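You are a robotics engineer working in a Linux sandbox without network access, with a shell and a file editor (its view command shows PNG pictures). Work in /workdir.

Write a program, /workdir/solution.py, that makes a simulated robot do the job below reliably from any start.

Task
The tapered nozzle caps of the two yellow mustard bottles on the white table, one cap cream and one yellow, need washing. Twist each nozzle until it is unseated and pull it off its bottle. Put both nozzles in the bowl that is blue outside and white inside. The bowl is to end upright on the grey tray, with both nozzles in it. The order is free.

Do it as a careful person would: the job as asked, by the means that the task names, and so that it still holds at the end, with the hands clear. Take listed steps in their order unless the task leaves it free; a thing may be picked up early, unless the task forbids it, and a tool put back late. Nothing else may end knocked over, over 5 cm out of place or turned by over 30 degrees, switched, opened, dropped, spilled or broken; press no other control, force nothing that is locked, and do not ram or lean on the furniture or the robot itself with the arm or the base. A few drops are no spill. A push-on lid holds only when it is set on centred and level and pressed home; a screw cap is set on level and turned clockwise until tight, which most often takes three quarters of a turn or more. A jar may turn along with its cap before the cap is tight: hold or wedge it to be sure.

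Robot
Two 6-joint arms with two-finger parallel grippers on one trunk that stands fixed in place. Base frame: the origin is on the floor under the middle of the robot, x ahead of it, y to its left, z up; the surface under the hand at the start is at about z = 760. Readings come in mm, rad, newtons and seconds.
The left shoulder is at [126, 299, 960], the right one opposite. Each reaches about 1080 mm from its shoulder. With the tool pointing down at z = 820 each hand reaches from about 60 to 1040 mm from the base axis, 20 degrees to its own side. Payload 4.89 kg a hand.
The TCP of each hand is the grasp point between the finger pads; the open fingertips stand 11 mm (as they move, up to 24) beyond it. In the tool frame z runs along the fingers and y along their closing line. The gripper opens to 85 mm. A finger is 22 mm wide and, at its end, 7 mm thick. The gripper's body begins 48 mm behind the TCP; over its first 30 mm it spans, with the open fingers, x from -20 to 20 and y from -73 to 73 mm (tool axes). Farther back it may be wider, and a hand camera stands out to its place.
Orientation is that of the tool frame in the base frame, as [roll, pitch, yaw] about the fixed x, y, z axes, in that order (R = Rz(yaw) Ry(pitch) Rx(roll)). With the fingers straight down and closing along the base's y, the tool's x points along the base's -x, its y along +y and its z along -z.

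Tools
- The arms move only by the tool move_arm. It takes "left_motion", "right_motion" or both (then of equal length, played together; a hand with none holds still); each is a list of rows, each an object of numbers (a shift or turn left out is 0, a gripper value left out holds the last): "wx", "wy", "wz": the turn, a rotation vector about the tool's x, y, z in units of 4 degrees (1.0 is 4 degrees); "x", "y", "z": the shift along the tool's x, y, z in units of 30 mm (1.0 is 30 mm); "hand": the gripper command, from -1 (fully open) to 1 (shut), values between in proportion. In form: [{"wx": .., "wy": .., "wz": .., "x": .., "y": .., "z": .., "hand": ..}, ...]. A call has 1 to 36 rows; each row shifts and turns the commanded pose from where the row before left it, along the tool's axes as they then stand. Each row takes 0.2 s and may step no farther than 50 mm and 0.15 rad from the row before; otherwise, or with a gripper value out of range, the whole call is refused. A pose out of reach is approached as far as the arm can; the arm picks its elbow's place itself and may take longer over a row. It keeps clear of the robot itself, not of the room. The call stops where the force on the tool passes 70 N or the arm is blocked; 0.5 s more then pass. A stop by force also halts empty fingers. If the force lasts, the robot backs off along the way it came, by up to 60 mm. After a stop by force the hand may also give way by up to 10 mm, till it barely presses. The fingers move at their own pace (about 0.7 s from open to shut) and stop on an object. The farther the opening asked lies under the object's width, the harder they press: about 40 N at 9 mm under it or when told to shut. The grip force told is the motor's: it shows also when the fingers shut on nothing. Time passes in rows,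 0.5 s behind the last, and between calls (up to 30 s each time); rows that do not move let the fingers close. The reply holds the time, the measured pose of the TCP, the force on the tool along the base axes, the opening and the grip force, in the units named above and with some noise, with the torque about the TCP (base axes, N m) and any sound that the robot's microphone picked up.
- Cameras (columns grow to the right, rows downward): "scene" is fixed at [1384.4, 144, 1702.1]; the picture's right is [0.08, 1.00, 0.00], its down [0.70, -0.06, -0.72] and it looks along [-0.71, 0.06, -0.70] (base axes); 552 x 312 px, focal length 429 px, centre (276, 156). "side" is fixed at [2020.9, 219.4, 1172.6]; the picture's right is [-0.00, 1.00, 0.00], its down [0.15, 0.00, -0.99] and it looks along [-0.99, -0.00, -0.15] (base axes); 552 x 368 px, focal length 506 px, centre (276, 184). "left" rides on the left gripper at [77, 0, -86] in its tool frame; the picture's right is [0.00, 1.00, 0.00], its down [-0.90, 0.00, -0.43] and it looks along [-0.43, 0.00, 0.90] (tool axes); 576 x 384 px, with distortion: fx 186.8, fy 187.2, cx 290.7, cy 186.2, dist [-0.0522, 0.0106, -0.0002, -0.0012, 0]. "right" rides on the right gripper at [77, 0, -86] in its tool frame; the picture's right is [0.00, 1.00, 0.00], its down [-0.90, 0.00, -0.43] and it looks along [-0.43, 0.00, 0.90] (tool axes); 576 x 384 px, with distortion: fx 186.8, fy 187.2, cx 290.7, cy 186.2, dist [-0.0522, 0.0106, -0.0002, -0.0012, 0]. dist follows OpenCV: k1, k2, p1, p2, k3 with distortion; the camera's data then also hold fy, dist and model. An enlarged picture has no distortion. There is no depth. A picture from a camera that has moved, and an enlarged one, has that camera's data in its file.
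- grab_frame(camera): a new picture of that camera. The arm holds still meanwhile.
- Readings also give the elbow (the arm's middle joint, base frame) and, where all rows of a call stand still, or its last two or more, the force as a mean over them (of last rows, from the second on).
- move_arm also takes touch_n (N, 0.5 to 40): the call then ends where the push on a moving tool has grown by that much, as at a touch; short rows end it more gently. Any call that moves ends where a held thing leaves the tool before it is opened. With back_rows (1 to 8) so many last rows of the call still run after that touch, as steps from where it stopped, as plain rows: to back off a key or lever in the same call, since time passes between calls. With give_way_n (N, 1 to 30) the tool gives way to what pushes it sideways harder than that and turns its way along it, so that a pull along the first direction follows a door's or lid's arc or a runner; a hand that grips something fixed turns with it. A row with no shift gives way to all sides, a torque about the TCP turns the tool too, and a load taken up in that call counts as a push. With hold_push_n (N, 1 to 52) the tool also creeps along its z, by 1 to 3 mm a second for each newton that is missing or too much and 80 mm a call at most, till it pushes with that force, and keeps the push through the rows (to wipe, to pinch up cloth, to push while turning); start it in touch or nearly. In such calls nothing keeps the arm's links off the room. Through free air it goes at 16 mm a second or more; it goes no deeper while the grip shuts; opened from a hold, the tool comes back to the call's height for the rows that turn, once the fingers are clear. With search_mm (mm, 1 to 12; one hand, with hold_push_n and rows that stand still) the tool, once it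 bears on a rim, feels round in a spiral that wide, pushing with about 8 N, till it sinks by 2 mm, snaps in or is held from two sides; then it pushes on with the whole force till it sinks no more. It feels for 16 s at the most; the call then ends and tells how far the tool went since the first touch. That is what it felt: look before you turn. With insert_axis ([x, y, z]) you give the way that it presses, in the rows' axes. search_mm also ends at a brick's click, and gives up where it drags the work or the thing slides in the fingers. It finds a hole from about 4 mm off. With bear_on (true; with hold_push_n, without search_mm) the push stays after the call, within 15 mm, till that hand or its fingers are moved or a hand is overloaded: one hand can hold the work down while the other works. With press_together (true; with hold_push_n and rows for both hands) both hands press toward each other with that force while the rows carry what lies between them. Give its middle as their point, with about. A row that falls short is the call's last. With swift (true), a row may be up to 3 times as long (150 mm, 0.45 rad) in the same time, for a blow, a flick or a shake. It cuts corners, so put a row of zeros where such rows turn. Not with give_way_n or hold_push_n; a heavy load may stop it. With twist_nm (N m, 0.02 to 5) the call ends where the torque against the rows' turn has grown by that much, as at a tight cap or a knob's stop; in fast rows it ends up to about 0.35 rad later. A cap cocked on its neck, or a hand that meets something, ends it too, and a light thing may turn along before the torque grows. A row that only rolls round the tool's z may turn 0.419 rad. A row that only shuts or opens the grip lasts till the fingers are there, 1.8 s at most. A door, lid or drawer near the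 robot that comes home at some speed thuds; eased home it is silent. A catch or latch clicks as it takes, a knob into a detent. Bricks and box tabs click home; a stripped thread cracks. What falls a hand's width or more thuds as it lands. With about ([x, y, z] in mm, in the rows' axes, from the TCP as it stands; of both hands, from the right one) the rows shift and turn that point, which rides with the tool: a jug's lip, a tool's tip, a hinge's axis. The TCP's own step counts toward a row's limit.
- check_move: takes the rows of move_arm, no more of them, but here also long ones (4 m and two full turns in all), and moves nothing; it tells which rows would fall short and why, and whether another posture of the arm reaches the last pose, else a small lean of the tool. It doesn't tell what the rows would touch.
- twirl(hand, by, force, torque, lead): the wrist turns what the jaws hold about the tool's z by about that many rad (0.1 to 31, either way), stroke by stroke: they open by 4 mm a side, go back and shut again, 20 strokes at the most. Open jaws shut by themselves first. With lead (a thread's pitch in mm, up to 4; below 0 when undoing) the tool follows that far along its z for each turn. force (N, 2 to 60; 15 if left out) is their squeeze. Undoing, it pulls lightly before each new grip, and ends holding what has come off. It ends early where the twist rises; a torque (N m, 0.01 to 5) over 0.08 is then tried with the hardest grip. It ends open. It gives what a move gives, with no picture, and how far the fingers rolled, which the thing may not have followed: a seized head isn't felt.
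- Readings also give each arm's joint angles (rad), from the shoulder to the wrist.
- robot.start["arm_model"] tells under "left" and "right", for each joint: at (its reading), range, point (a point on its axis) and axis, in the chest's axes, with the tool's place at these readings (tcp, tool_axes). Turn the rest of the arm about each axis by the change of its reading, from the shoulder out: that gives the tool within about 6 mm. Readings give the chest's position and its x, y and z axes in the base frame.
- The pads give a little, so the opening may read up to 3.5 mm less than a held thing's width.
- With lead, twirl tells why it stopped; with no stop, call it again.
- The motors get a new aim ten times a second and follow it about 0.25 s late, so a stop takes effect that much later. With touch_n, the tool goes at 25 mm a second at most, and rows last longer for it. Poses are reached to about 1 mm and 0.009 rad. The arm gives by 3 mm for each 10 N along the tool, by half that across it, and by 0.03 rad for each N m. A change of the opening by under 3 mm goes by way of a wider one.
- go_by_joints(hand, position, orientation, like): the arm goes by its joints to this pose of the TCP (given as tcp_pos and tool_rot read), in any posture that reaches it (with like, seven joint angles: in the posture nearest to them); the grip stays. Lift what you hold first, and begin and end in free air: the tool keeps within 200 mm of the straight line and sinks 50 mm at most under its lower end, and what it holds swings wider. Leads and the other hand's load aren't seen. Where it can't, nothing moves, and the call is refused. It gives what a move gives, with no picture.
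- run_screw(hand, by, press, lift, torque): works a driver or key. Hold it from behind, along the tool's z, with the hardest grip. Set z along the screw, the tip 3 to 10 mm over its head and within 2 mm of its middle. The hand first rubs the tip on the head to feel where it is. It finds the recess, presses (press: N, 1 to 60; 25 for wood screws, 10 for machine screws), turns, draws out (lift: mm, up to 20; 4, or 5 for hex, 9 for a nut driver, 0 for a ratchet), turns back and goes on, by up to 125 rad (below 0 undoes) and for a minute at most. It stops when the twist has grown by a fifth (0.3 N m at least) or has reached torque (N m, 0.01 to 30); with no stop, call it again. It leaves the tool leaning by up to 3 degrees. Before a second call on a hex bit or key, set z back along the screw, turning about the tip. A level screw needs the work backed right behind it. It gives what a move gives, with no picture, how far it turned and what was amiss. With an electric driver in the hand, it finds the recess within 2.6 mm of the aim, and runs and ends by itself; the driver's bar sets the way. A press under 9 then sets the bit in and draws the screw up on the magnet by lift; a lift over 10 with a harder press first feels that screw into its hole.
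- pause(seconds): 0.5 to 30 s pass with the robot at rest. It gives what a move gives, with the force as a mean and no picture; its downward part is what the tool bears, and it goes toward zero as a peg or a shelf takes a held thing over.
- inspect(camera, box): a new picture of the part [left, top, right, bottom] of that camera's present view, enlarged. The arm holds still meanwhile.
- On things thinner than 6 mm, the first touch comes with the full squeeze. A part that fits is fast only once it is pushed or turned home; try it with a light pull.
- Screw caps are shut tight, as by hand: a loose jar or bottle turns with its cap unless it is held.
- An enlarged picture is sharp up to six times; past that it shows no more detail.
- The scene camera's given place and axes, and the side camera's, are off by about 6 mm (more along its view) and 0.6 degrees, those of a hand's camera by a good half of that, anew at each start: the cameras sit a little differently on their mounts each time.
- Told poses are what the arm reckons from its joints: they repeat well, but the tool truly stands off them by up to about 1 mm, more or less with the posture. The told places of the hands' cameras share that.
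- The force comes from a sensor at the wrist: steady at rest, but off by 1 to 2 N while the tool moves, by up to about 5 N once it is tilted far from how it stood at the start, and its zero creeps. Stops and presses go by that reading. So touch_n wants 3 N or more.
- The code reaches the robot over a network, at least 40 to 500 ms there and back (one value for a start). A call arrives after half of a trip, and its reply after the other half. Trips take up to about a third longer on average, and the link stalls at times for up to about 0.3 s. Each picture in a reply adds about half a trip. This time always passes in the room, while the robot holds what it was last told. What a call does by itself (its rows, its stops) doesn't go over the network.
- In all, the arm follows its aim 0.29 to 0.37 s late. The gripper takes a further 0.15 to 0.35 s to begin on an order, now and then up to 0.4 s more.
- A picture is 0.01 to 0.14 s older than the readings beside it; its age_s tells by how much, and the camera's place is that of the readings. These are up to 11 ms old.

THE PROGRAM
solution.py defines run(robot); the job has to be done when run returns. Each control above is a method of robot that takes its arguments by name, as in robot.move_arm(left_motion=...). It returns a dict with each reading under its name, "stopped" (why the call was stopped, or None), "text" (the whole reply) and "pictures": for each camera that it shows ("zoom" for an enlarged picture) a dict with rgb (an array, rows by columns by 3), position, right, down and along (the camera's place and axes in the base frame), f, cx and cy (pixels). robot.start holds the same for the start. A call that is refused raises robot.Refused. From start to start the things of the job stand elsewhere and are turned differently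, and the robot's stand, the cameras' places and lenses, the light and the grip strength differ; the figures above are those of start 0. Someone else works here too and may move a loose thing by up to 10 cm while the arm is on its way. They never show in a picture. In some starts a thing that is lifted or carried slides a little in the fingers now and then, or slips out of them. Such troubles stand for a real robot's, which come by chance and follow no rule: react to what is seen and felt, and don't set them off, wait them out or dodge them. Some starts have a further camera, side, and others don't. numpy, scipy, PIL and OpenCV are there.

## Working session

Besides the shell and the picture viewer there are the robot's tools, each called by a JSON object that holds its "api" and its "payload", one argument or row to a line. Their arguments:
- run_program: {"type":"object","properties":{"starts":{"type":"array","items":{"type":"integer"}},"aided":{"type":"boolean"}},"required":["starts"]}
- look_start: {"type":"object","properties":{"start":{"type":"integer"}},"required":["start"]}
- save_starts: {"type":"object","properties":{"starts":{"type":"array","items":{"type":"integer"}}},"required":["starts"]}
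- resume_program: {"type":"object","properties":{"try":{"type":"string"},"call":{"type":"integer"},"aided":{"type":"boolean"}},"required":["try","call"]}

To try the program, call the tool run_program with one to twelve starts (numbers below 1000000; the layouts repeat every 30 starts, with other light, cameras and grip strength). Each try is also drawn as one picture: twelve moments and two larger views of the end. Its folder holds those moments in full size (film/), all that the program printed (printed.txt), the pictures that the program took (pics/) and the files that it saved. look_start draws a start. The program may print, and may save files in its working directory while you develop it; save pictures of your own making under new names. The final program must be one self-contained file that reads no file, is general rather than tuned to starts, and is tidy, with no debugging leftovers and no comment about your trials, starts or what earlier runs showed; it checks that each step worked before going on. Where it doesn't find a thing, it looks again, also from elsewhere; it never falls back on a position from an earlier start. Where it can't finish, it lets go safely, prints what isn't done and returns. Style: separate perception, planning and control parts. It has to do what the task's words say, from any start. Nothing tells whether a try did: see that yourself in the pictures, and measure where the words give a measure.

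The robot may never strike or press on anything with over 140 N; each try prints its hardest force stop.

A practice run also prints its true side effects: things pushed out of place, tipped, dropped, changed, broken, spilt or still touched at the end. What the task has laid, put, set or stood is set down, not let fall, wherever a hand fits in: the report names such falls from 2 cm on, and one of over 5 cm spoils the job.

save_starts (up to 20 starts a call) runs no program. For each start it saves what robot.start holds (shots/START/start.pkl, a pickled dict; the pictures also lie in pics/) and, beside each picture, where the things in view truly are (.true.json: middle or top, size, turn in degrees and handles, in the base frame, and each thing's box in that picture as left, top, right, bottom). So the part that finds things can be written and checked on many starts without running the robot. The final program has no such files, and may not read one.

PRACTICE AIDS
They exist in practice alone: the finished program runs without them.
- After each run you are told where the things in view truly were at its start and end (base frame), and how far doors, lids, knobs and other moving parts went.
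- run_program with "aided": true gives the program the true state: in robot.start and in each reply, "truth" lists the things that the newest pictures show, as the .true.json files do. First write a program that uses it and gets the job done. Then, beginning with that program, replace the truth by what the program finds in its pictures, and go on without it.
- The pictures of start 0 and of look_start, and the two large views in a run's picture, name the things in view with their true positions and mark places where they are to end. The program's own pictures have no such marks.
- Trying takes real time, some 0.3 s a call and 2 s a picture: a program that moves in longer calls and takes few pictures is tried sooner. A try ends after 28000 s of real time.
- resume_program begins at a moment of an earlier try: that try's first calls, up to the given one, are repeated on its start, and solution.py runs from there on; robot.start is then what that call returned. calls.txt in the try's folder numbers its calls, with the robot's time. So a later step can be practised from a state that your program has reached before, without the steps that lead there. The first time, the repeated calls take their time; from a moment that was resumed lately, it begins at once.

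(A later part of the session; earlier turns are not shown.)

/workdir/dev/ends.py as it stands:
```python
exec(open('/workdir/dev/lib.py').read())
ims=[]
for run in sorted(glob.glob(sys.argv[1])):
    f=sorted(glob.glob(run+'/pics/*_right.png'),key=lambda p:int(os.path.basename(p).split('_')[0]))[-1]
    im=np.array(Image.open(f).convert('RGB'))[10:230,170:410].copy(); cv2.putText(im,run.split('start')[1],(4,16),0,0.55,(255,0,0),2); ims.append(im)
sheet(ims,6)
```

{"api": "run_program", "payload": {
  "starts": [162,163,164,165,166,167,168,169,170,171,172,173]
}}

```text
start 162: the program ran to its end; ended at 384 s after 211 calls; force stops 0; side effects: none; picture: runs/022_start162/film.png
truly, at the start (base frame, mm): honey mustard bottle middle [520.0, 671.0, 840.0], turned -100.0 degrees; nozzle cap middle [520.0, 671.0, 929.0], turned -100.0 degrees; bowl top [517.0, 411.0, 768.0], turned -161.0 degrees; mustard bottle middle [962.0, 406.0, 843.0], turned 90.0 degrees; nozzle cap middle [962.0, 406.0, 932.0], turned 90.0 degrees; cereal bowl middle [517.0, 411.0, 794.0], turned -161.0 degrees; object tray middle [650.0, -100.0, 771.0], turned 0.0 degrees
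truly, at the end (base frame, mm): honey mustard bottle middle [516.0, 671.0, 840.0], turned -98.0 degrees; nozzle cap middle [664.0, -86.0, 794.0], turned -19.0 degrees; bowl top [644.0, -93.0, 772.0], turned -160.0 degrees; mustard bottle middle [960.0, 403.0, 843.0], turned 96.0 degrees; nozzle cap middle [629.0, -97.0, 789.0], turned -175.0 degrees; cereal bowl middle [644.0, -93.0, 798.0], turned -160.0 degrees; object tray middle [650.0, -100.0, 771.0], turned 0.0 degrees; kitchen scale tare button middle [734.0, -405.0, 779.0], slid to -0.0 (shut 0.0, open 2.0)
truly, parts that move: kitchen scale tare button slides from 0 (shut) to 2 (open) mm: -0 at the start, -0 to -0 on the way, -0 at the end; scale power button slides from 0 (shut) to 2 (open) mm: -0 at the start, -0 to -0 on the way, -0 at the end
Done: both caps lie in the bowl, and the bowl stands on the tray.

start 163: the program ran to its end; ended at 325 s after 214 calls; force stops 0; side effects: none; picture: runs/022_start163/film.png
truly, at the start (base frame, mm): honey mustard bottle middle [472.0, 463.0, 840.0], turned -144.0 degrees; nozzle cap middle [472.0, 463.0, 929.0], turned -144.0 degrees; bowl top [513.0, 201.0, 768.0], turned -160.0 degrees; mustard bottle middle [912.0, 336.0, 843.0], turned 90.0 degrees; nozzle cap middle [912.0, 336.0, 932.0], turned 90.0 degrees; cereal bowl middle [513.0, 201.0, 794.0], turned -160.0 degrees; object tray middle [600.0, -169.0, 771.0], turned 0.0 degrees
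truly, at the end (base frame, mm): honey mustard bottle middle [476.0, 465.0, 840.0], turned -142.0 degrees; nozzle cap middle [621.0, -178.0, 793.0], turned -68.0 degrees; bowl top [602.0, -180.0, 772.0], turned -164.0 degrees; mustard bottle middle [912.0, 339.0, 843.0], turned 91.0 degrees; nozzle cap middle [586.0, -184.0, 789.0], turned 177.0 degrees; cereal bowl middle [602.0, -180.0, 798.0], turned -164.0 degrees; object tray middle [600.0, -169.0, 771.0], turned 0.0 degrees; kitchen scale tare button middle [684.0, -474.0, 779.0], slid to -0.0 (shut 0.0, open 2.0)
truly, parts that move: kitchen scale tare button slides from 0 (shut) to 2 (open) mm: -0 at the start, -0 to -0 on the way, -0 at the end; scale power button slides from 0 (shut) to 2 (open) mm: -0 at the start, -0 to -0 on the way, -0 at the end
Setback in move_bowl: the bowl slid in the fingers
Setback in uncap: the bottle is no longer where it was seen
Done: both caps lie in the bowl, and the bowl stands on the tray.

start 164: the program ran to its end; ended at 337 s after 193 calls; force stops 0; side effects: none; picture: runs/022_start164/film.png
truly, at the start (base frame, mm): honey mustard bottle middle [580.0, 541.0, 840.0], turned -51.0 degrees; nozzle cap middle [580.0, 541.0, 929.0], turned -51.0 degrees; bowl top [637.0, 364.0, 768.0], turned -62.0 degrees; mustard bottle middle [962.0, 395.0, 843.0], turned 90.0 degrees; nozzle cap middle [962.0, 395.0, 932.0], turned 90.0 degrees; cereal bowl middle [637.0, 364.0, 794.0], turned -62.0 degrees; object tray middle [650.0, -110.0, 771.0], turned 0.0 degrees
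truly, at the end (base frame, mm): honey mustard bottle middle [579.0, 545.0, 840.0], turned -52.0 degrees; nozzle cap middle [669.0, -107.0, 795.0], turned 21.0 degrees; bowl top [648.0, -112.0, 772.0], turned -83.0 degrees; mustard bottle middle [958.0, 394.0, 843.0], turned 93.0 degrees; nozzle cap middle [634.0, -116.0, 789.0], turned 146.0 degrees; cereal bowl middle [648.0, -112.0, 798.0], turned -83.0 degrees; object tray middle [650.0, -110.0, 771.0], turned 0.0 degrees; kitchen scale tare button middle [734.0, -415.0, 779.0], slid to -0.0 (shut 0.0, open 2.0)
truly, parts that move: kitchen scale tare button slides from 0 (shut) to 2 (open) mm: -0 at the start, -0 to -0 on the way, -0 at the end; scale power button slides from 0 (shut) to 2 (open) mm: -0 at the start, -0 to -0 on the way, -0 at the end
Done: both caps lie in the bowl, and the bowl stands on the tray.

start 165: the program ran to its end; ended at 398 s after 270 calls; force stops 0; side effects: none; picture: runs/022_start165/film.png
truly, at the start (base frame, mm): honey mustard bottle middle [457.0, 349.0, 840.0], turned -86.0 degrees; nozzle cap middle [457.0, 349.0, 929.0], turned -86.0 degrees; bowl top [450.0, 80.0, 768.0], turned 91.0 degrees; mustard bottle middle [862.0, 134.0, 843.0], turned 90.0 degrees; nozzle cap middle [862.0, 134.0, 932.0], turned 90.0 degrees; cereal bowl middle [450.0, 80.0, 794.0], turned 91.0 degrees; object tray middle [550.0, -372.0, 771.0], turned 0.0 degrees
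truly, at the end (base frame, mm): honey mustard bottle middle [458.0, 349.0, 840.0], turned -87.0 degrees; nozzle cap middle [566.0, -379.0, 793.0], turned -24.0 degrees; bowl top [548.0, -371.0, 772.0], turned 90.0 degrees; mustard bottle middle [865.0, 137.0, 843.0], turned 89.0 degrees; nozzle cap middle [533.0, -367.0, 789.0], turned 156.0 degrees; cereal bowl middle [548.0, -371.0, 798.0], turned 90.0 degrees; object tray middle [550.0, -372.0, 771.0], turned 0.0 degrees; kitchen scale tare button middle [634.0, -677.0, 779.0], slid to -0.0 (shut 0.0, open 2.0); kitchen scale middle [720.0, -622.0, 769.0], turned -90.0 degrees
truly, parts that move: scale power button slides from 0 (shut) to 2 (open) mm: -0 at the start, -0 to -0 on the way, -0 at the end; kitchen scale tare button slides from 0 (shut) to 2 (open) mm: -0 at the start, -0 to -0 on the way, -0 at the end
Setback in uncap: the bottle slid in the fingers
Setback in uncap: the right hand was stopped: stopped in row 14 (right hand): the held thing left the tool; the commanded pose is now the measured one
Done: both caps lie in the bowl, and the bowl stands on the tray.

start 166: the program ran to its end; ended at 324 s after 182 calls; force stops 0; side effects: none; picture: runs/022_start166/film.png
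truly, at the start (base frame, mm): honey mustard bottle middle [491.0, 360.0, 840.0], turned -143.0 degrees; nozzle cap middle [491.0, 360.0, 929.0], turned -143.0 degrees; bowl top [497.0, 139.0, 768.0], turned -63.0 degrees; mustard bottle middle [862.0, 296.0, 843.0], turned 90.0 degrees; nozzle cap middle [862.0, 296.0, 932.0], turned 90.0 degrees; cereal bowl middle [497.0, 139.0, 794.0], turned -63.0 degrees; object tray middle [550.0, -210.0, 771.0], turned 0.0 degrees
truly, at the end (base frame, mm): honey mustard bottle middle [492.0, 358.0, 840.0], turned -143.0 degrees; nozzle cap middle [534.0, -215.0, 789.0], turned -71.0 degrees; bowl top [548.0, -213.0, 772.0], turned -60.0 degrees; mustard bottle middle [862.0, 301.0, 843.0], turned 92.0 degrees; nozzle cap middle [570.0, -211.0, 795.0], turned 174.0 degrees; cereal bowl middle [548.0, -213.0, 798.0], turned -60.0 degrees; object tray middle [550.0, -210.0, 771.0], turned 0.0 degrees; kitchen scale tare button middle [634.0, -515.0, 779.0], slid to -0.0 (shut 0.0, open 2.0); kitchen scale middle [720.0, -460.0, 769.0], turned -90.0 degrees
truly, parts that move: kitchen scale tare button slides from 0 (shut) to 2 (open) mm: -0 at the start, -0 to -0 on the way, -0 at the end; scale power button slides from 0 (shut) to 2 (open) mm: -0 at the start, -0 to -0 on the way, -0 at the end
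Done: both caps lie in the bowl, and the bowl stands on the tray.

start 167: the program ran to its end; ended at 302 s after 185 calls; force stops 0; side effects: none; picture: runs/022_start167/film.png
truly, at the start (base frame, mm): honey mustard bottle middle [506.0, 651.0, 840.0], turned 147.0 degrees; nozzle cap middle [506.0, 651.0, 929.0], turned 147.0 degrees; bowl top [480.0, 77.0, 768.0], turned -81.0 degrees; mustard bottle middle [912.0, 302.0, 843.0], turned 90.0 degrees; nozzle cap middle [912.0, 302.0, 932.0], turned 90.0 degrees; cereal bowl middle [480.0, 77.0, 794.0], turned -81.0 degrees; object tray middle [600.0, -204.0, 771.0], turned 0.0 degrees
truly, at the end (base frame, mm): honey mustard bottle middle [507.0, 653.0, 840.0], turned 151.0 degrees; nozzle cap middle [623.0, -204.0, 794.0], turned -148.0 degrees; bowl top [601.0, -206.0, 772.0], turned -80.0 degrees; mustard bottle middle [914.0, 300.0, 843.0], turned 92.0 degrees; nozzle cap middle [586.0, -206.0, 789.0], turned 167.0 degrees; cereal bowl middle [601.0, -206.0, 798.0], turned -80.0 degrees; object tray middle [600.0, -204.0, 771.0], turned 0.0 degrees; kitchen scale tare button middle [684.0, -509.0, 779.0], slid to -0.0 (shut 0.0, open 2.0)
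truly, parts that move: kitchen scale tare button slides from 0 (shut) to 2 (open) mm: -0 at the start, -0 to -0 on the way, -0 at the end; scale power button slides from 0 (shut) to 2 (open) mm: -0 at the start, -0 to -0 on the way, -0 at the end
Done: both caps lie in the bowl, and the bowl stands on the tray.

start 168: the program ran to its end; ended at 276 s after 180 calls; force stops 0; side effects: none; picture: runs/022_start168/film.png
truly, at the start (base frame, mm): honey mustard bottle middle [484.0, 524.0, 840.0], turned -80.0 degrees; nozzle cap middle [484.0, 524.0, 929.0], turned -80.0 degrees; bowl top [467.0, 76.0, 768.0], turned -82.0 degrees; mustard bottle middle [862.0, 291.0, 843.0], turned 90.0 degrees; nozzle cap middle [862.0, 291.0, 932.0], turned 90.0 degrees; cereal bowl middle [467.0, 76.0, 794.0], turned -82.0 degrees; object tray middle [550.0, -215.0, 771.0], turned 0.0 degrees
truly, at the end (base frame, mm): honey mustard bottle middle [483.0, 526.0, 840.0], turned -79.0 degrees; nozzle cap middle [571.0, -217.0, 793.0], turned -11.0 degrees; bowl top [552.0, -218.0, 772.0], turned -80.0 degrees; mustard bottle middle [866.0, 296.0, 843.0], turned 92.0 degrees; nozzle cap middle [536.0, -220.0, 789.0], turned 177.0 degrees; cereal bowl middle [552.0, -218.0, 798.0], turned -80.0 degrees; object tray middle [550.0, -215.0, 771.0], turned 0.0 degrees; kitchen scale tare button middle [634.0, -520.0, 779.0], slid to -0.0 (shut 0.0, open 2.0); kitchen scale middle [720.0, -465.0, 769.0], turned -90.0 degrees
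truly, parts that move: kitchen scale tare button slides from 0 (shut) to 2 (open) mm: -0 at the start, -0 to -0 on the way, -0 at the end; scale power button slides from 0 (shut) to 2 (open) mm: -0 at the start, -0 to -0 on the way, -0 at the end
Done: both caps lie in the bowl, and the bowl stands on the tray.

start 169: the program ran to its end; ended at 298 s after 188 calls; force stops 0; side effects: none; picture: runs/022_start169/film.png
truly, at the start (base frame, mm): honey mustard bottle middle [530.0, 712.0, 840.0], turned 33.0 degrees; nozzle cap middle [530.0, 712.0, 929.0], turned 33.0 degrees; bowl top [487.0, 215.0, 768.0], turned -63.0 degrees; mustard bottle middle [912.0, 340.0, 843.0], turned 90.0 degrees; nozzle cap middle [912.0, 340.0, 932.0], turned 90.0 degrees; cereal bowl middle [487.0, 215.0, 794.0], turned -63.0 degrees; object tray middle [600.0, -166.0, 771.0], turned 0.0 degrees
truly, at the end (base frame, mm): honey mustard bottle middle [529.0, 710.0, 840.0], turned 32.0 degrees; nozzle cap middle [618.0, -163.0, 793.0], turned 106.0 degrees; bowl top [599.0, -166.0, 772.0], turned -60.0 degrees; mustard bottle middle [911.0, 341.0, 843.0], turned 92.0 degrees; nozzle cap middle [583.0, -168.0, 789.0], turned -177.0 degrees; cereal bowl middle [599.0, -166.0, 798.0], turned -60.0 degrees; object tray middle [600.0, -166.0, 771.0], turned 0.0 degrees; kitchen scale tare button middle [684.0, -471.0, 779.0], slid to -0.0 (shut 0.0, open 2.0)
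truly, parts that move: kitchen scale tare button slides from 0 (shut) to 2 (open) mm: -0 at the start, -0 to -0 on the way, -0 at the end; scale power button slides from 0 (shut) to 2 (open) mm: -0 at the start, -0 to -0 on the way, -0 at the end
Done: both caps lie in the bowl, and the bowl stands on the tray.

start 170: the program ran to its end; ended at 345 s after 185 calls; force stops 0; side effects: none; picture: runs/022_start170/film.png
truly, at the start (base frame, mm): honey mustard bottle middle [495.0, 569.0, 840.0], turned -106.0 degrees; nozzle cap middle [495.0, 569.0, 929.0], turned -106.0 degrees; bowl top [589.0, 206.0, 768.0], turned 74.0 degrees; mustard bottle middle [912.0, 229.0, 843.0], turned 90.0 degrees; nozzle cap middle [912.0, 229.0, 932.0], turned 90.0 degrees; cereal bowl middle [589.0, 206.0, 794.0], turned 74.0 degrees; object tray middle [600.0, -277.0, 771.0], turned 0.0 degrees
truly, at the end (base frame, mm): honey mustard bottle middle [490.0, 567.0, 840.0], turned -106.0 degrees; nozzle cap middle [624.0, -272.0, 793.0], turned -55.0 degrees; bowl top [605.0, -271.0, 772.0], turned 74.0 degrees; mustard bottle middle [909.0, 227.0, 843.0], turned 92.0 degrees; nozzle cap middle [589.0, -269.0, 791.0], turned 157.0 degrees; cereal bowl middle [605.0, -271.0, 798.0], turned 74.0 degrees; object tray middle [600.0, -277.0, 771.0], turned 0.0 degrees; kitchen scale tare button middle [684.0, -582.0, 779.0], slid to -0.0 (shut 0.0, open 2.0)
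truly, parts that move: kitchen scale tare button slides from 0 (shut) to 2 (open) mm: -0 at the start, -0 to -0 on the way, -0 at the end; scale power button slides from 0 (shut) to 2 (open) mm: -0 at the start, -0 to -0 on the way, -0 at the end
Done: both caps lie in the bowl, and the bowl stands on the tray.

start 171: the program ran to its end; ended at 414 s after 271 calls; force stops 0; side effects: none; picture: runs/022_start171/film.png
truly, at the start (base frame, mm): honey mustard bottle middle [483.0, 478.0, 840.0], turned 47.0 degrees; nozzle cap middle [483.0, 478.0, 929.0], turned 47.0 degrees; bowl top [451.0, 189.0, 768.0], turned 64.0 degrees; mustard bottle middle [815.0, 196.0, 843.0], turned 90.0 degrees; nozzle cap middle [815.0, 196.0, 932.0], turned 90.0 degrees; cereal bowl middle [451.0, 189.0, 794.0], turned 64.0 degrees; object tray middle [504.0, -310.0, 771.0], turned 0.0 degrees; marker board middle [808.0, 189.0, 761.0], turned -2.0 degrees
truly, at the end (base frame, mm): honey mustard bottle middle [480.0, 476.0, 840.0], turned 49.0 degrees; nozzle cap middle [518.0, -309.0, 789.0], turned 113.0 degrees; bowl top [502.0, -309.0, 772.0], turned 68.0 degrees; mustard bottle middle [818.0, 192.0, 843.0], turned 91.0 degrees; nozzle cap middle [483.0, -309.0, 793.0], turned -173.0 degrees; cereal bowl middle [502.0, -309.0, 798.0], turned 68.0 degrees; object tray middle [504.0, -310.0, 771.0], turned 0.0 degrees; kitchen scale tare button middle [588.0, -615.0, 779.0], slid to -0.0 (shut 0.0, open 2.0); kitchen scale middle [674.0, -560.0, 769.0], turned -90.0 degrees
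truly, parts that move: scale power button slides from 0 (shut) to 2 (open) mm: -0 at the start, -0 to -0 on the way, -0 at the end; kitchen scale tare button slides from 0 (shut) to 2 (open) mm: -0 at the start, -0 to -0 on the way, -0 at the end
Setback in uncap: the bottle slid in the fingers
Setback in uncap: the right hand was stopped: stopped in row 16 (right hand): the held thing left the tool; the commanded pose is now the measured one
Done: both caps lie in the bowl, and the bowl stands on the tray.

start 172: the program ran to its end; ended at 326 s after 169 calls; force stops 0; side effects: none; picture: runs/022_start172/film.png
truly, at the start (base frame, mm): honey mustard bottle middle [587.0, 132.0, 840.0], turned -125.0 degrees; nozzle cap middle [587.0, 132.0, 929.0], turned -125.0 degrees; bowl top [609.0, -47.0, 768.0], turned -168.0 degrees; mustard bottle middle [962.0, 127.0, 843.0], turned 90.0 degrees; nozzle cap middle [962.0, 127.0, 932.0], turned 90.0 degrees; cereal bowl middle [609.0, -47.0, 794.0], turned -168.0 degrees; object tray middle [650.0, -379.0, 771.0], turned 0.0 degrees
truly, at the end (base frame, mm): honey mustard bottle middle [587.0, 131.0, 840.0], turned -125.0 degrees; nozzle cap middle [628.0, -385.0, 789.0], turned -61.0 degrees; bowl top [644.0, -386.0, 772.0], turned -168.0 degrees; mustard bottle middle [957.0, 127.0, 843.0], turned 94.0 degrees; nozzle cap middle [663.0, -389.0, 793.0], turned 168.0 degrees; cereal bowl middle [644.0, -386.0, 798.0], turned -168.0 degrees; object tray middle [650.0, -379.0, 771.0], turned 0.0 degrees; kitchen scale tare button middle [734.0, -684.0, 779.0], slid to -0.0 (shut 0.0, open 2.0)
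truly, parts that move: kitchen scale tare button slides from 0 (shut) to 2 (open) mm: -0 at the start, -0 to -0 on the way, -0 at the end; scale power button slides from 0 (shut) to 2 (open) mm: -0 at the start, -0 to -0 on the way, -0 at the end
Done: both caps lie in the bowl, and the bowl stands on the tray.

start 173: the program ran to its end; ended at 343 s after 187 calls; force stops 0; side effects: none; picture: runs/022_start173/film.png
truly, at the start (base frame, mm): honey mustard bottle middle [553.0, 543.0, 840.0], turned -48.0 degrees; nozzle cap middle [553.0, 543.0, 929.0], turned -48.0 degrees; bowl top [469.0, 251.0, 768.0], turned 120.0 degrees; mustard bottle middle [912.0, 392.0, 843.0], turned 90.0 degrees; nozzle cap middle [912.0, 392.0, 932.0], turned 90.0 degrees; cereal bowl middle [469.0, 251.0, 794.0], turned 120.0 degrees; object tray middle [600.0, -113.0, 771.0], turned 0.0 degrees
truly, at the end (base frame, mm): honey mustard bottle middle [552.0, 546.0, 840.0], turned -47.0 degrees; nozzle cap middle [615.0, -97.0, 795.0], turned 29.0 degrees; bowl top [595.0, -106.0, 772.0], turned 120.0 degrees; mustard bottle middle [905.0, 390.0, 843.0], turned 92.0 degrees; nozzle cap middle [580.0, -108.0, 789.0], turned 144.0 degrees; cereal bowl middle [595.0, -106.0, 798.0], turned 120.0 degrees; object tray middle [600.0, -113.0, 771.0], turned 0.0 degrees; kitchen scale tare button middle [684.0, -418.0, 779.0], slid to -0.0 (shut 0.0, open 2.0); scale power button middle [658.0, -363.0, 770.0], slid to -0.0 (shut 0.0, open 2.0)
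truly, parts that move: kitchen scale tare button slides from 0 (shut) to 2 (open) mm: -0 at the start, -0 to -0 on the way, -0 at the end; scale power button slides from 0 (shut) to 2 (open) mm: -0 at the start, -0 to -0 on the way, -0 at the end
Done: both caps lie in the bowl, and the bowl stands on the tray.
```

```bash
cd /workdir && cat dev/src/f_job.py
```

```text
# ======================================================================================
# The job
# ======================================================================================

BOTTLE_GRIP_WIDTHS = (46.0, 72.0)
CAP_GRIP_WIDTHS = (32.0, 42.0)
RIM_GRIP_WIDTHS = (2.0, 20.0)
WOUND_UP = 2.85                 # the twisting wrist's angle at the start of a stroke
CLEAR_HEIGHT = 985.0            # of the TCP, above everything on the table
TRIES = 9                       # for each step
SEARCH_VIEWS = ((TWISTER, 600, -250), (TWISTER, 750, 50), (HOLDER, 600, 550), (HOLDER, 850, 300), (TWISTER, 900, -300))


def batches(items, size):
    return [items[first:first + size] for first in range(0, len(items), size)]


class Job:
    """Looks at how things stand, does the next open step, and looks again."""

    def __init__(self, robot):
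        self.robot = robot
        self.hands = Hands(robot)
        self.planner = Planner(robot.start, self.hands.joints, self.hands.opening)
        self.layout = Layout()
        self.homes = {}             # where each bottle stood when it was first taken
        self.net_turns = {}         # and how far it has been turned since
        self.bottles_done = set()   # seen open and back in place
        self.bowl_on_tray = False
        self.caps_in_bowl = []      # as last seen, from the bowl's middle
        self.cap_last_held = None
        self.laden = 0.0            # the holding hand's upward force reading while it bears a bottle
        self.tries = collections.Counter()
        self.repeats = 0            # how often the present step has been tried before

    # ---- moving and looking

    def travel(self, side, goal, step=38.0):
        """Go through free air to a pose; False if there is no clear way."""
        distance, angle = self.hands.aim[side].gap(goal)
        if distance < 0.5 and angle < 0.005:
            return True
        for route in islice(self.planner.routes(side, goal, self.layout, step), 4):
            if self.hands.reaches(side, route):
                self.hands.go(side, route)
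                self.hands.correct(side)
                return True
        return False

    def park(self, *sides):
        for side in sides:
            if not self.travel(side, self.planner.rest(side)):
                raise Setback(f"the {side} arm has no clear way back")

    def views(self, side, target, azimuth=None, elevation=rad(65), distance=300.0, count=3):
        """Pictures of a place by a hand's camera, each from another side."""
        azimuth = self.planner.arms[side].facing(target) if azimuth is None else azimuth
        poses = self.planner.viewpoints(side, target, azimuth, elevation, distance)
        return islice((self.hands.picture(side) for pose in poses if self.travel(side, pose)), count)

    def overviews(self):
        """Pictures of the whole table: by the fixed cameras, then by the free hands from several places."""
        free = [side for side in OTHER if not self.hands.grips(side, *BOTTLE_GRIP_WIDTHS)]
        for side in free:
            self.travel(side, self.planner.rest(side))
        for camera in ("scene", "side"):
            if camera in self.robot.start["pictures"]:
                yield self.hands.picture(camera)
        for side, x, y in SEARCH_VIEWS:
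            if side in free:
                yield from self.views(side, np.array([x, y, TABLE_Z]), elevation=rad(55), distance=520.0, count=1)
                self.travel(side, self.planner.rest(side))

    def survey(self):
        """Find both bottles, the bowl and the tray."""
        at_start = (Picture(self.robot.start["pictures"][camera]) for camera in ("scene", *OTHER))
        for picture in chain(at_start, self.overviews()):
            bottles, bowl, tray = self.layout.bottles, self.layout.bowl, self.layout.tray
            for bottle in find_bottles(picture):
                if len(bottles) < 2 and all(flat_distance(bottle.foot, known.foot) > 90 for known in bottles):
                    bottles += (bottle,)
            self.layout = Layout(bottles, find_bowl(picture) if bowl is None else bowl, tray or find_tray(picture))
            if len(bottles) == 2 and self.layout.bowl is not None and self.layout.tray:
                return
        raise Setback("the two bottles, the bowl and the tray were not all found")

    def pick_out(self, picture, index, within):
        """One particular bottle in a picture, or None."""
        known, other = self.layout.bottles[index], self.layout.bottles[1 - index]
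        found = [bottle for bottle in find_bottles(picture, known.capped)
                 if flat_distance(bottle.foot, known.foot) < within
                 and flat_distance(bottle.foot, other.foot) > min(110, flat_distance(bottle.foot, known.foot))]
        return min(found, key=lambda bottle: flat_distance(bottle.foot, known.foot), default=None)

    def note_bottle(self, index, bottle):
        if index in self.net_turns:
            self.net_turns[index] += wrap(bottle.yaw - self.layout.bottles[index].yaw, math.pi)
        self.layout = self.layout.with_bottle(index, bottle)

    def glance_at_bottles(self, *indices):
        """Note, by the scene camera, if these bottles have been moved."""
        picture = self.hands.picture("scene")
        for index in indices:
            known, seen = self.layout.bottles[index], self.pick_out(picture, index, 150)
            if seen and flat_distance(seen.foot, known.foot) > 38:
                self.note_bottle(index, replace(known, foot=seen.foot))

    def look_at_bottle(self, index, azimuth=None):
        """Measure a bottle from above with the holding hand's camera, and see whether it is open."""
        for _ in range(2):
            for picture in self.views(HOLDER, self.layout.bottles[index].foot + 90 * UP, azimuth, rad(62)):
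                seen = self.pick_out(picture, index, 170)
                if seen:
                    capped = neck_darkness(picture, seen) < (0.14 if seen.capped else 0.06)
                    self.note_bottle(index, replace(seen, capped=capped))
                    return picture
            seen = next(filter(None, (self.pick_out(picture, index, 600) for picture in self.overviews())), None)
            if not seen:
                break
            self.note_bottle(index, seen)
        raise Setback("a bottle was not found standing")

    def measure_bottles(self):
        """Look at both bottles from near by, so that the arms know just what to keep clear of."""
        self.park(TWISTER)
        for index in (0, 1):
            self.look_at_bottle(index)

    def bowl_in(self, picture):
        """The bowl's foot in a picture, about where it is believed to be; or None."""
        search = bowl_near if self.layout.bowl_tilt_axis() is None else leaning_bowl_near
        return search(picture, self.layout.bowl, 140)

    def look_at_bowl(self, side, azimuth=None):
        """Measure the bowl from above with a hand's camera."""
        for _ in range(2):
            for picture in self.views(side, self.layout.bowl + 50 * UP, azimuth, rad(68), 330.0):
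                foot = self.bowl_in(picture)
                if foot is not None:
                    self.layout = replace(self.layout, bowl=at_height(foot, self.layout.floor(foot)))
                    return picture
            foot = next((foot for foot in map(find_bowl, self.overviews()) if foot is not None), None)
            if foot is None:
                break
            self.layout = replace(self.layout, bowl=foot)
        raise Setback("the bowl was not found upright")

    def look_at_tray(self):
        """Measure the tray from above; returns the picture, and the bowl's foot if it shows there."""
        for _ in range(4):
            middle, tray = self.layout.tray.middle, None
            for picture in self.views(TWISTER, middle, 0.0, rad(78), 440.0):
                bowl = bowl_near(picture, middle + TRAY_FLOOR * UP, 230)
                tray = find_tray(picture, middle, 150, bowl)
                if tray and flat_distance(tray.middle, middle) < 70:
                    self.layout = replace(self.layout, tray=tray)
                    return picture, bowl
                if tray:
                    break
            tray = tray or next(filter(None, (find_tray(p, bowl=self.layout.bowl) for p in self.overviews())), None)
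            if not tray:
                break
            self.layout = replace(self.layout, tray=tray)
        raise Setback("the tray was not found")

    def leeway(self, distance):
        """How far apart two measurements of a resting thing may lie; more if the step keeps failing."""
        return distance * (1 + self.repeats / 3)

    # ---- the bowl

    def confirm_bowl(self, side, tolerance):
        """Check from near by that the bowl is still where it was seen."""
        foot = self.bowl_in(self.hands.picture(side))
        if foot is None:
            raise Setback("the bowl is not seen from near by")
        shift = flat_distance(foot, self.layout.bowl)
        self.layout = replace(self.layout, bowl=foot)
        if shift > self.leeway(tolerance):
            raise Setback("the bowl is no longer where it was seen")

    def take_bowl(self):
        """Grip the bowl's rim; returns the hand, and whether it can only bring the bowl part of the way."""
        hands, planner = self.hands, self.planner
        plan = next(planner.bowl_grips(self.layout), None)
        side = plan[0] if plan else min(OTHER, key=lambda s: flat_distance(planner.arms[s].base, self.layout.bowl))
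        self.park(OTHER[side])
        self.look_at_bowl(side, plan and plan[1] + plan[2] * math.pi / 2)
        for side, angle, flip, relay in islice(planner.bowl_grips(self.layout), 5):
            self.park(OTHER[side])
            hands.set_opening(side, 55)
            if self.travel(side, planner.rim_grip(self.layout.bowl, angle, flip).backed(RIM_APPROACH)):
                break
        else:
            raise Setback("the bowl cannot be reached")
        self.confirm_bowl(side, 14)
        hands.go(side, hands.line(side, planner.rim_grip(self.layout.bowl, angle, flip).backed(45), 14))
        self.confirm_bowl(side, 7)
        hands.go(side, hands.line(side, planner.rim_grip(self.layout.bowl, angle, flip), 5), touch_n=6)
        hands.set_opening(side, 0)
        if not hands.grips(side, *RIM_GRIP_WIDTHS):
            raise Setback("the fingers missed the bowl's rim")
        return side, relay

    def carry_bowl(self, side, grip, foot, places):
        """Lift the bowl, held by `grip` where it stands at `foot`, and carry it to over one of the places."""
        hands = self.hands
        for _, _, poses in islice(self.planner.bowl_carries(side, grip, foot, places, self.layout), 5):
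            if hands.reaches(side, poses):
                break
        else:
            raise Setback("there is no clear way for the bowl")
        width, raised = hands.opening(side), 0.0
        for stage in batches(hands.line(side, poses[0], 8), 3) + batches(poses[1:], 2):
            stop = hands.follow(side, [pose.shifted(raised * UP) for pose in stage])
            self.layout = replace(self.layout, bowl=at_height(riding(foot, grip, hands.aim[side]), foot[2]))
            if stop or not hands.grips(side):
                raise Setback(f"the bowl was not carried on: {stop or 'it left the fingers'}")
            if abs(hands.opening(side) - width) > 1.5 and not raised:
                if abs(self.layout.tray.inset(self.layout.bowl)) > BOWL_RADIUS and self.repeats < 4:
                    raise Setback("the bowl slid in the fingers")
                raised = 25.0       # not to be set down here: keep it clear of the tray's rim
                hands.go(side, hands.shift(side, raised * UP, 10))

    def move_bowl(self):
        """Take the bowl and set it down on the tray, or on the way there."""
        hands, planner = self.hands, self.planner
        self.glance_at_bottles(0, 1)
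        side, relay = self.take_bowl()
        grip, foot = hands.aim[side], self.layout.bowl
        places = planner.relay_places(self.layout) if relay else planner.tray_places(side, self.layout.tray)
        self.carry_bowl(side, grip, foot, places)
        floor = self.layout.floor(self.layout.bowl)
        hands.set_down(side, hands.aim[side].p[2] - grip.p[2] + foot[2] - floor, gently=30.0)
        self.layout = replace(self.layout, bowl=at_height(self.layout.bowl, floor))
        hands.set_opening(side, 40)
        hands.go(side, hands.line(side, hands.aim[side].backed(RIM_APPROACH), 15))
        if side == HOLDER:
            self.park(HOLDER)

    # ---- the bottles

    def onward(self, index, grip):
        """Ways to carry a bottle on from a grip: to where both hands reach it while it has its cap, else home."""
        bottle, others = self.layout.bottles[index], self.layout.with_bottle(index, None)
        if bottle.capped:
            return self.planner.to_bench(grip, bottle, others)
        return self.planner.to_home(grip, bottle, self.homes.get(index, bottle), self.net_turns.get(index, 0.0), others)

    def holds(self, index):
        for style in self.planner.holds(self.layout, index):
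            if next(self.onward(index, style.grip(self.layout.bottles[index])), None):
                yield style

    def confirm_bottle(self, bottle, tolerance):
        """Check from near by that a bottle is still where it was seen; returns the picture, and the bottle in it."""
        picture = self.hands.picture(HOLDER)
        seen = trace_bottle([picture], bottle)
        if seen:
            moved = flat_distance(seen.foot, bottle.foot) > self.leeway(tolerance)
        else:
            moved = bottle_coverage(picture, bottle) < 0.8
        if moved:
            raise Setback("the bottle is no longer where it was seen")
        return picture, seen or bottle

    def take_bottle(self, index):
        """Grip a bottle's body with the holding hand."""
        hands = self.hands
        self.park(TWISTER)
        hands.set_opening(HOLDER, FULL_OPENING)
        self.glance_at_bottles(0, 1)
        style = next(self.holds(index), None)
        from_above = self.look_at_bottle(index, style and style.end + style.skew)
        bottle = self.layout.bottles[index]
        others = self.layout.with_bottle(index, None)
        ways = ((style, *way) for style in self.holds(index)
                for way in islice(self.planner.clear_approaches(style.grip(bottle), others), 4))
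        for style, ready, poised in islice(ways, 14):
            if self.travel(HOLDER, ready) and hands.reaches(HOLDER, [poised, style.grip(bottle)]):
                break
        else:
            raise Setback("a bottle cannot be reached")
        _, seen = self.confirm_bottle(bottle, 15)
        hands.go(HOLDER, hands.line(HOLDER, poised, 17))
        from_behind, seen = self.confirm_bottle(seen, 9)
        bottle = trace_bottle([from_above, from_behind], bottle) or bottle
        self.note_bottle(index, bottle)
< truncated lines 291-298 >
...       self.homes[index], self.net_turns[index] = bottle, 0.0

    def carry_bottle(self, index):
        """Carry the held bottle on, low over the table, and stand it down; False if it slid in the fingers."""
        hands, grip = self.hands, self.hands.aim[HOLDER]
        bottle = self.layout.bottles[index]
        for place, turn, poses in islice(self.onward(index, grip), 8):
            if not poses or (flat_distance(place, bottle.foot) < 8 and abs(turn) < 0.1 and not bottle.capped):
                return True
            if hands.reaches(HOLDER, poses):
                break
        else:
            raise Setback("there is no clear way for the bottle")
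        for stage in [grip.line_to(poses[0], 4, 0.1)] + batches(poses[1:], 6):
            before, bottle = hands.aim[HOLDER], self.layout.bottles[index]
            stop = hands.follow(HOLDER, stage)
            after = hands.aim[HOLDER]
            turned = wrap(bearing(after.axes[:, 2]) - bearing(before.axes[:, 2]))
            foot = at_height(riding(bottle.foot, before, after), TABLE_Z)
            self.note_bottle(index, replace(bottle, foot=foot, yaw=bottle.yaw + turned))
            if stop or not hands.grips(HOLDER, *BOTTLE_GRIP_WIDTHS):
                raise Setback(f"the bottle was not carried on: {stop or 'it left the fingers'}")
            lighter = self.laden + 0.6 * BOTTLE_WEIGHT
            if self.repeats < 4 and hands.force(HOLDER)[2] > lighter and hands.load(HOLDER)[2] > lighter:
                raise Setback("the bottle slid in the fingers")
            self.laden = (self.laden + hands.force(HOLDER)[2]) / 2
        return hands.set_down(HOLDER, BOTTLE_LIFT) > BOTTLE_LIFT - 7

    def release_bottle(self, others):
        """Open the holding hand and take it away, clear of the other things."""
        hands = self.hands
        hands.set_opening(HOLDER, FULL_OPENING)
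        grip = hands.aim[HOLDER]
        ways = (grip.line_to(poised, 14, 0.1) + poised.line_to(ready, 25, 0.1)
                for ready, poised in self.planner.clear_approaches(grip, others, margin=6))
        straight_up = hands.shift(HOLDER, (CLEAR_HEIGHT + 10 - grip.p[2]) * UP, 15)
        hands.go(HOLDER, next((way for way in ways if hands.reaches(HOLDER, way)), straight_up))

    def take_cap(self, index):
        """Centre the twisting hand on the cap, by two looks from opposite sides, and grip its collar."""
        hands, planner = self.hands, self.planner
        held = self.layout.bottles[index]
        hands.set_opening(TWISTER, 62)
        if not self.travel(TWISTER, planner.twist_pose(held.foot, WOUND_UP - math.pi, CAP_HOVER)):
            raise Setback("the cap cannot be reached")
        first = hands.picture(TWISTER)
        hands.roll(TWISTER, math.pi)
        second = hands.picture(TWISTER)
        bottle = trace_bottle([first, second], held) or trace_bottle([first], held) or trace_bottle([second], held)
        if not bottle:
            raise Setback("the twisting hand does not see the bottle")
        self.note_bottle(index, bottle)
        hands.go(TWISTER, [planner.twist_pose(bottle.foot, WOUND_UP, CAP_HOVER - 20)])
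        hands.go(TWISTER, hands.shift(TWISTER, (20 - CAP_HOVER) * UP, 5), touch_n=6)
        hands.set_opening(TWISTER, 0)
        if not hands.grips(TWISTER, *CAP_GRIP_WIDTHS):
            raise Setback("the fingers missed the cap")

    def cap_comes_off(self):
        """Pull lightly on the cap; if it is still on its thread, ease back."""
        hands = self.hands
        seated, before = hands.aim[TWISTER], hands.load(TWISTER)
        stop = hands.follow(TWISTER, hands.shift(TWISTER, 10 * UP, 1.5), touch_n=7)
        if not stop and hands.load(TWISTER)[2] > before[2] - 3:
            stop = hands.follow(TWISTER, hands.shift(TWISTER, 20 * UP, 4), touch_n=5)
            if not stop:
                return True
        if not hands.grips(TWISTER, *CAP_GRIP_WIDTHS):
            raise Setback("the cap left the fingers")
        hands.go(TWISTER, hands.line(TWISTER, seated, 3))
        return False

    def unscrew(self, index):
        """Turn the cap anticlockwise, stroke by stroke, until it lifts off."""
        hands = self.hands
        for stroke, angle in enumerate([5.3] + [3.4] * 6):
            start = hands.aim[TWISTER]
            turns = np.linspace(0, angle, math.ceil(angle / ROW_TURN) + 1)[1:]
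            rise = THREAD_PITCH / (2 * math.pi) * (1.0 if stroke < 2 else 0.3)
            hands.go(TWISTER, [Pose(start.p + turn * rise * UP, rot_z(turn) @ start.axes) for turn in turns])
            if not hands.grips(TWISTER, *CAP_GRIP_WIDTHS) or not hands.grips(HOLDER, *BOTTLE_GRIP_WIDTHS):
                raise Setback("a hand lost its grip while twisting")
            if stroke > 0 and self.cap_comes_off():
                self.note_bottle(index, replace(self.layout.bottles[index], capped=False))
                return
            hands.set_opening(TWISTER, 50)
            hands.roll(TWISTER, angle)
            hands.set_opening(TWISTER, 0)
        raise Setback("the cap does not come off")

    def uncap(self, index):
        """Hold a bottle where both hands reach it, take its cap to the bowl, and stand the bottle back."""
        self.take_bottle(index)
        if self.layout.bottles[index].capped:
            if not self.carry_bottle(index):
                raise Setback("the bottle slid in the fingers")
            self.take_cap(index)
            self.unscrew(index)
            self.put_cap_in_bowl(TWISTER)
            self.park(TWISTER)
            self.glance_at_bottles(1 - index)
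        self.carry_bottle(index)
        self.release_bottle(self.layout.with_bottle(index, None))

    # ---- loose caps

    def put_cap_in_bowl(self, side):
        """Bring the held cap over the bowl and set it down inside, beside any cap that lies there."""
        hands, planner = self.hands, self.planner
        for _ in range(6):
            believed = self.layout.bowl
            if not self.travel(side, planner.over_bowl(side, believed), step=28.0):
                raise Setback("there is no clear way to the bowl")
            if not hands.grips(side):
                raise Setback("the cap left the fingers")
            foot = self.bowl_in(hands.picture(side))
            if foot is None:
                self.look_at_bowl(side)
                continue
            self.layout = replace(self.layout, bowl=foot)
            if flat_distance(foot, believed) < 10:
                break
        else:
            raise Setback("the bowl is not seen under the hand")
        hands.go(side, hands.line(side, planner.cap_berth(side, foot, self.caps_in_bowl), 20))
        hands.set_down(side, BOWL_HEIGHT + CAP_OVER_RIM - BOWL_FLOOR, gently=26.0, spare=6.0)
        hands.set_opening(side, hands.opening(side) + 10)
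        hands.go(side, hands.shift(side, 110 * UP, 15))

    def measure_cap(self, side, spot):
        """Look at a spot from three sides; returns the cap that lies there, or None."""
        outlines, facing = [], self.planner.arms[side].facing(spot)
        for turn in np.radians([-110, 0, 110]):
            for picture in self.views(side, spot, facing + turn, rad(66), 300.0, count=1):
                within = 30 if outlines else 70
                near = [entry for entry in cap_patches(picture) if flat_distance(entry[1], spot) < within]
                if near:
                    patch, spot = min(near, key=lambda entry: flat_distance(entry[1], spot))
                    outlines.append(patch.outline.clear_of_bowl(self.layout.bowl))
        outlines = [outline for outline in outlines if len(outline.rays) > 12]
        return fit_cap(outlines, spot, self.layout.floor(spot)) if outlines else None

    def find_stray_cap(self):
        """Search the table for a cap that was lost; returns the hand that is to take it, and the cap."""
        def around(place):
            for turn in (0, 2, -2):
                azimuth = self.planner.arms[TWISTER].facing(place) + turn
                yield from self.views(TWISTER, at_height(place, TABLE_Z), azimuth, rad(65), 420.0, count=1)

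        checked = []
        last_held = self.layout.bowl if self.cap_last_held is None else self.cap_last_held
        for picture in chain(around(last_held), self.overviews(), around(self.layout.bowl)):
            for patch, spot in sorted(cap_patches(picture), key=lambda entry: flat_distance(entry[1], last_held)):
                if not in_line_with(picture, patch.pixel, self.layout.bottles, self.layout.bowl) and \
                        all(flat_distance(spot, other) > 40 for other in checked):
                    checked.append(spot)
                    side = TWISTER if flat_distance(spot, self.planner.arms[TWISTER].base) < 880 else HOLDER
                    self.park(OTHER[side])
                    cap = self.measure_cap(side, spot)
                    if cap:
                        return side, cap
        raise Setback("a dropped cap was not found")

    def fetch_cap(self):
        """Pick up a cap that was lost, and put it in the bowl."""
        hands, planner = self.hands, self.planner
        self.park(HOLDER)
        side, cap = self.find_stray_cap()
        self.cap_last_held = cap.base
        hands.set_opening(side, LOOSE_CAP_OPENING)
        grips = planner.cap_grips(side, cap, self.layout)
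        for grip in (grips[self.repeats % 4:] or grips)[:6]:
            if self.travel(side, grip.backed(LOOSE_CAP_APPROACH)):
                break
        else:
            raise Setback("a dropped cap cannot be reached")
        hands.follow(side, hands.line(side, grip, 4), touch_n=4)
        if hands.aim[side].gap(grip)[0] > 10:
            raise Setback("something is in the way of a dropped cap")
        hands.set_opening(side, 0)
        if not hands.grips(side, 15.0, 45.0):
            raise Setback("the fingers missed a dropped cap")
        hands.go(side, hands.line(side, grip.backed(LOOSE_CAP_APPROACH), 12))
        if planner.arms[side].joints(planner.over_bowl(side, self.layout.bowl)) is None:
            self.travel(side, planner.over_bowl(side, planner.handover_place(self.layout)))
            raise Setback("the cap is left for the other hand")
        self.put_cap_in_bowl(side)
        if side == HOLDER:
            self.park(HOLDER)

    # ---- the whole

    def review_bottle(self, index):
        """See whether a bottle is open and stands where it stood."""
        self.look_at_bottle(index, bearing(self.hands.aim[HOLDER].axes[:, 2]))
        bottle, home = self.layout.bottles[index], self.homes[index]
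        at_home = flat_distance(bottle.foot, home.foot) < 38 and abs(wrap(self.net_turns[index])) < rad(25)
        if at_home and not bottle.capped:
            self.bottles_done.add(index)

    def review_bowl(self):
        """See whether the bowl stands on the tray, and which caps lie in it."""
        self.bowl_on_tray = False
        if self.hands.aim[HOLDER].p[1] < self.layout.tray.middle[1] + 500:
            self.park(HOLDER)
        picture, foot = self.look_at_tray()
        seen_on_tray = foot is not None and self.layout.tray.inset(foot) > 0
        if seen_on_tray:
            self.layout = replace(self.layout, bowl=foot)
            self.caps_in_bowl = caps_in(picture, foot)
        in_doubt = not seen_on_tray and self.layout.tray.inset(self.layout.bowl) > 0
        if in_doubt or len(self.caps_in_bowl) < self.open_bottles():
            picture = self.look_at_bowl(TWISTER)
            self.caps_in_bowl = caps_in(picture, self.layout.bowl)
        self.bowl_on_tray = self.layout.tray.inset(self.layout.bowl) > BOWL_RADIUS - 5

    def open_bottles(self):
        return sum(not bottle.capped for bottle in self.layout.bottles)

    def open_steps(self):
        """What is left to do, the most pressing first: {step with its arguments: what is amiss}."""
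        steps = {}
        if not self.bowl_on_tray:
            steps[self.move_bowl,] = "the bowl is not on the tray"
        if len(self.caps_in_bowl) < self.open_bottles():
            steps[self.fetch_cap,] = "a cap that was taken off is not in the bowl"
        bottles, bowl = self.layout.bottles, self.layout.bowl
        for index in sorted({0, 1} - self.bottles_done,
                            key=lambda i: (i not in self.homes, flat_distance(bottles[i].foot, bowl))):
            amiss = "still has its cap" if bottles[index].capped else "is not back in place"
            steps[self.uncap, index] = f"a bottle {amiss}"
        return steps

    def let_go(self):
        """Stand down what the hands hold, open them and lift them clear."""
        hands = self.hands
        for side in (TWISTER, HOLDER):
            sideways = hands.aim[side].axes[2, 2] > -0.6
            if hands.grips(side):
                hands.set_down(side, hands.aim[side].p[2] - TABLE_Z - CAP_GRIP, gently=100.0)
                hands.set_opening(side, FULL_OPENING if sideways else min(FULL_OPENING, hands.opening(side) + 22))
            tool = hands.aim[side]
            if tool.p[2] < CLEAR_HEIGHT and sideways:
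                far = tuple(b if flat_distance(b.foot, tool.p) > 100 else None for b in self.layout.bottles)
                self.release_bottle(replace(self.layout, bottles=far))
            elif tool.p[2] < CLEAR_HEIGHT:
                hands.follow(side, hands.line(side, tool.backed(min(RIM_APPROACH, CLEAR_HEIGHT + 10 - tool.p[2])), 15))

    def attempt(self, step, *arguments):
        """Do a step; if anything goes wrong, say so, let go and get clear. Returns whether it went through."""
        try:
            step(*arguments)
            return True
        except Exception as trouble:
            print(f"Setback in {step.__name__}: {trouble}")
        if step == self.uncap:
            self.cap_last_held = self.hands.aim[TWISTER].p
        if step != self.let_go:
            self.attempt(self.let_go)
        return False

    def run(self):
        """Returns what is not done."""
        if not (self.attempt(self.survey) or self.attempt(self.survey)):
            return ["the things of the job were not all found"]
        self.attempt(self.measure_bottles)
        while True:
            self.attempt(self.review_bowl)
            steps = [step for step in self.open_steps() if self.tries[step] < TRIES]
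            if not steps:
                break
            step = min(steps, key=lambda step: self.tries[step] // 3)
            self.repeats = self.tries[step]
            self.tries[step] += 1
            self.attempt(*step)
            if step[0] == self.uncap and step[1] in self.homes:
                self.attempt(self.review_bottle, step[1])
        for side in OTHER:
            self.attempt(self.park, side)
        return list(self.open_steps().values())


def run(robot):
    left_over = Job(robot).run()
    if left_over:
        print("Not done: " + "; ".join(left_over))
    else:
        print("Done: both caps lie in the bowl, and the bowl stands on the tray.")
```

```bash
cd /workdir && export OMP_NUM_THREADS=1 OPENBLAS_NUM_THREADS=1 && grep -n -A32 "def to_home" dev/src/d_planning.py; grep -n -A26 "def bottle_carries\|def carries" dev/src/d_planning.py | head -60; python3 dev/ends.py 'runs/02[12]_*'
```

```text
392:    def to_home(self, grip, bottle, home, net_turn, others):
393-        """Ways to bring a held bottle back to where it stood: (place, turn, poses), the most exact first.
394-
395-        `net_turn` is how far the bottle has been turned since it stood there.
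396-        """
397-        inward = heading(bearing(self.arms[HOLDER].base - home.foot))
398-        options = [(abs(slant) + 0.8 * short + abs(turn), turn, short) for slant in range(-20, 21, 4)
399-                   for turn in either_way(rad(slant) - net_turn) for short in (0, 10, 20, 28)]
400-        for _, turn, short in sorted(options):
401-            place = home.foot + short * inward
402-            there = carried(grip, bottle.foot, place, turn)
403-            if any(self.clear_approaches(there, others, margin=8)):
404-                poses = self.bottle_carry(grip, bottle, place, turn, others)
405-                if poses:
406-                    yield place, turn, poses
407-
408-    # ---- bowl
409-
410-    @staticmethod
411-    def rim_grip(foot, angle, flip):
412-        """One finger inside the bowl and one outside, leaning like its wall, on the side toward `angle`."""
413-        lean = from_rotvec(RIM_LEAN * heading(angle + math.pi / 2))
414-        place = foot + (BOWL_RADIUS - 3) * heading(angle) + (BOWL_HEIGHT - RIM_DEPTH) * UP
415-        return Pose(place, lean @ tool_axes(angle + flip * math.pi / 2))
416-
417-    def bowl_carries(self, side, grip, foot, places, layout):
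418-        """Ways to carry the bowl, held by `grip`, to one of the places: (place, turn, poses)."""
419-        others = replace(layout, bowl=None)
420-        other_arm = self.body(OTHER[side], self.arms[OTHER[side]].joints(self.rest(OTHER[side])))
421-        for place in places:
422-            for turn in np.radians([0, 25, -25, 50, -50, 80, -80]):
423-                there = carried(grip, foot, place, turn)
424-                if not self.passable(side, [there, there.backed(RIM_APPROACH)], others, other_arm, opening=55):
```

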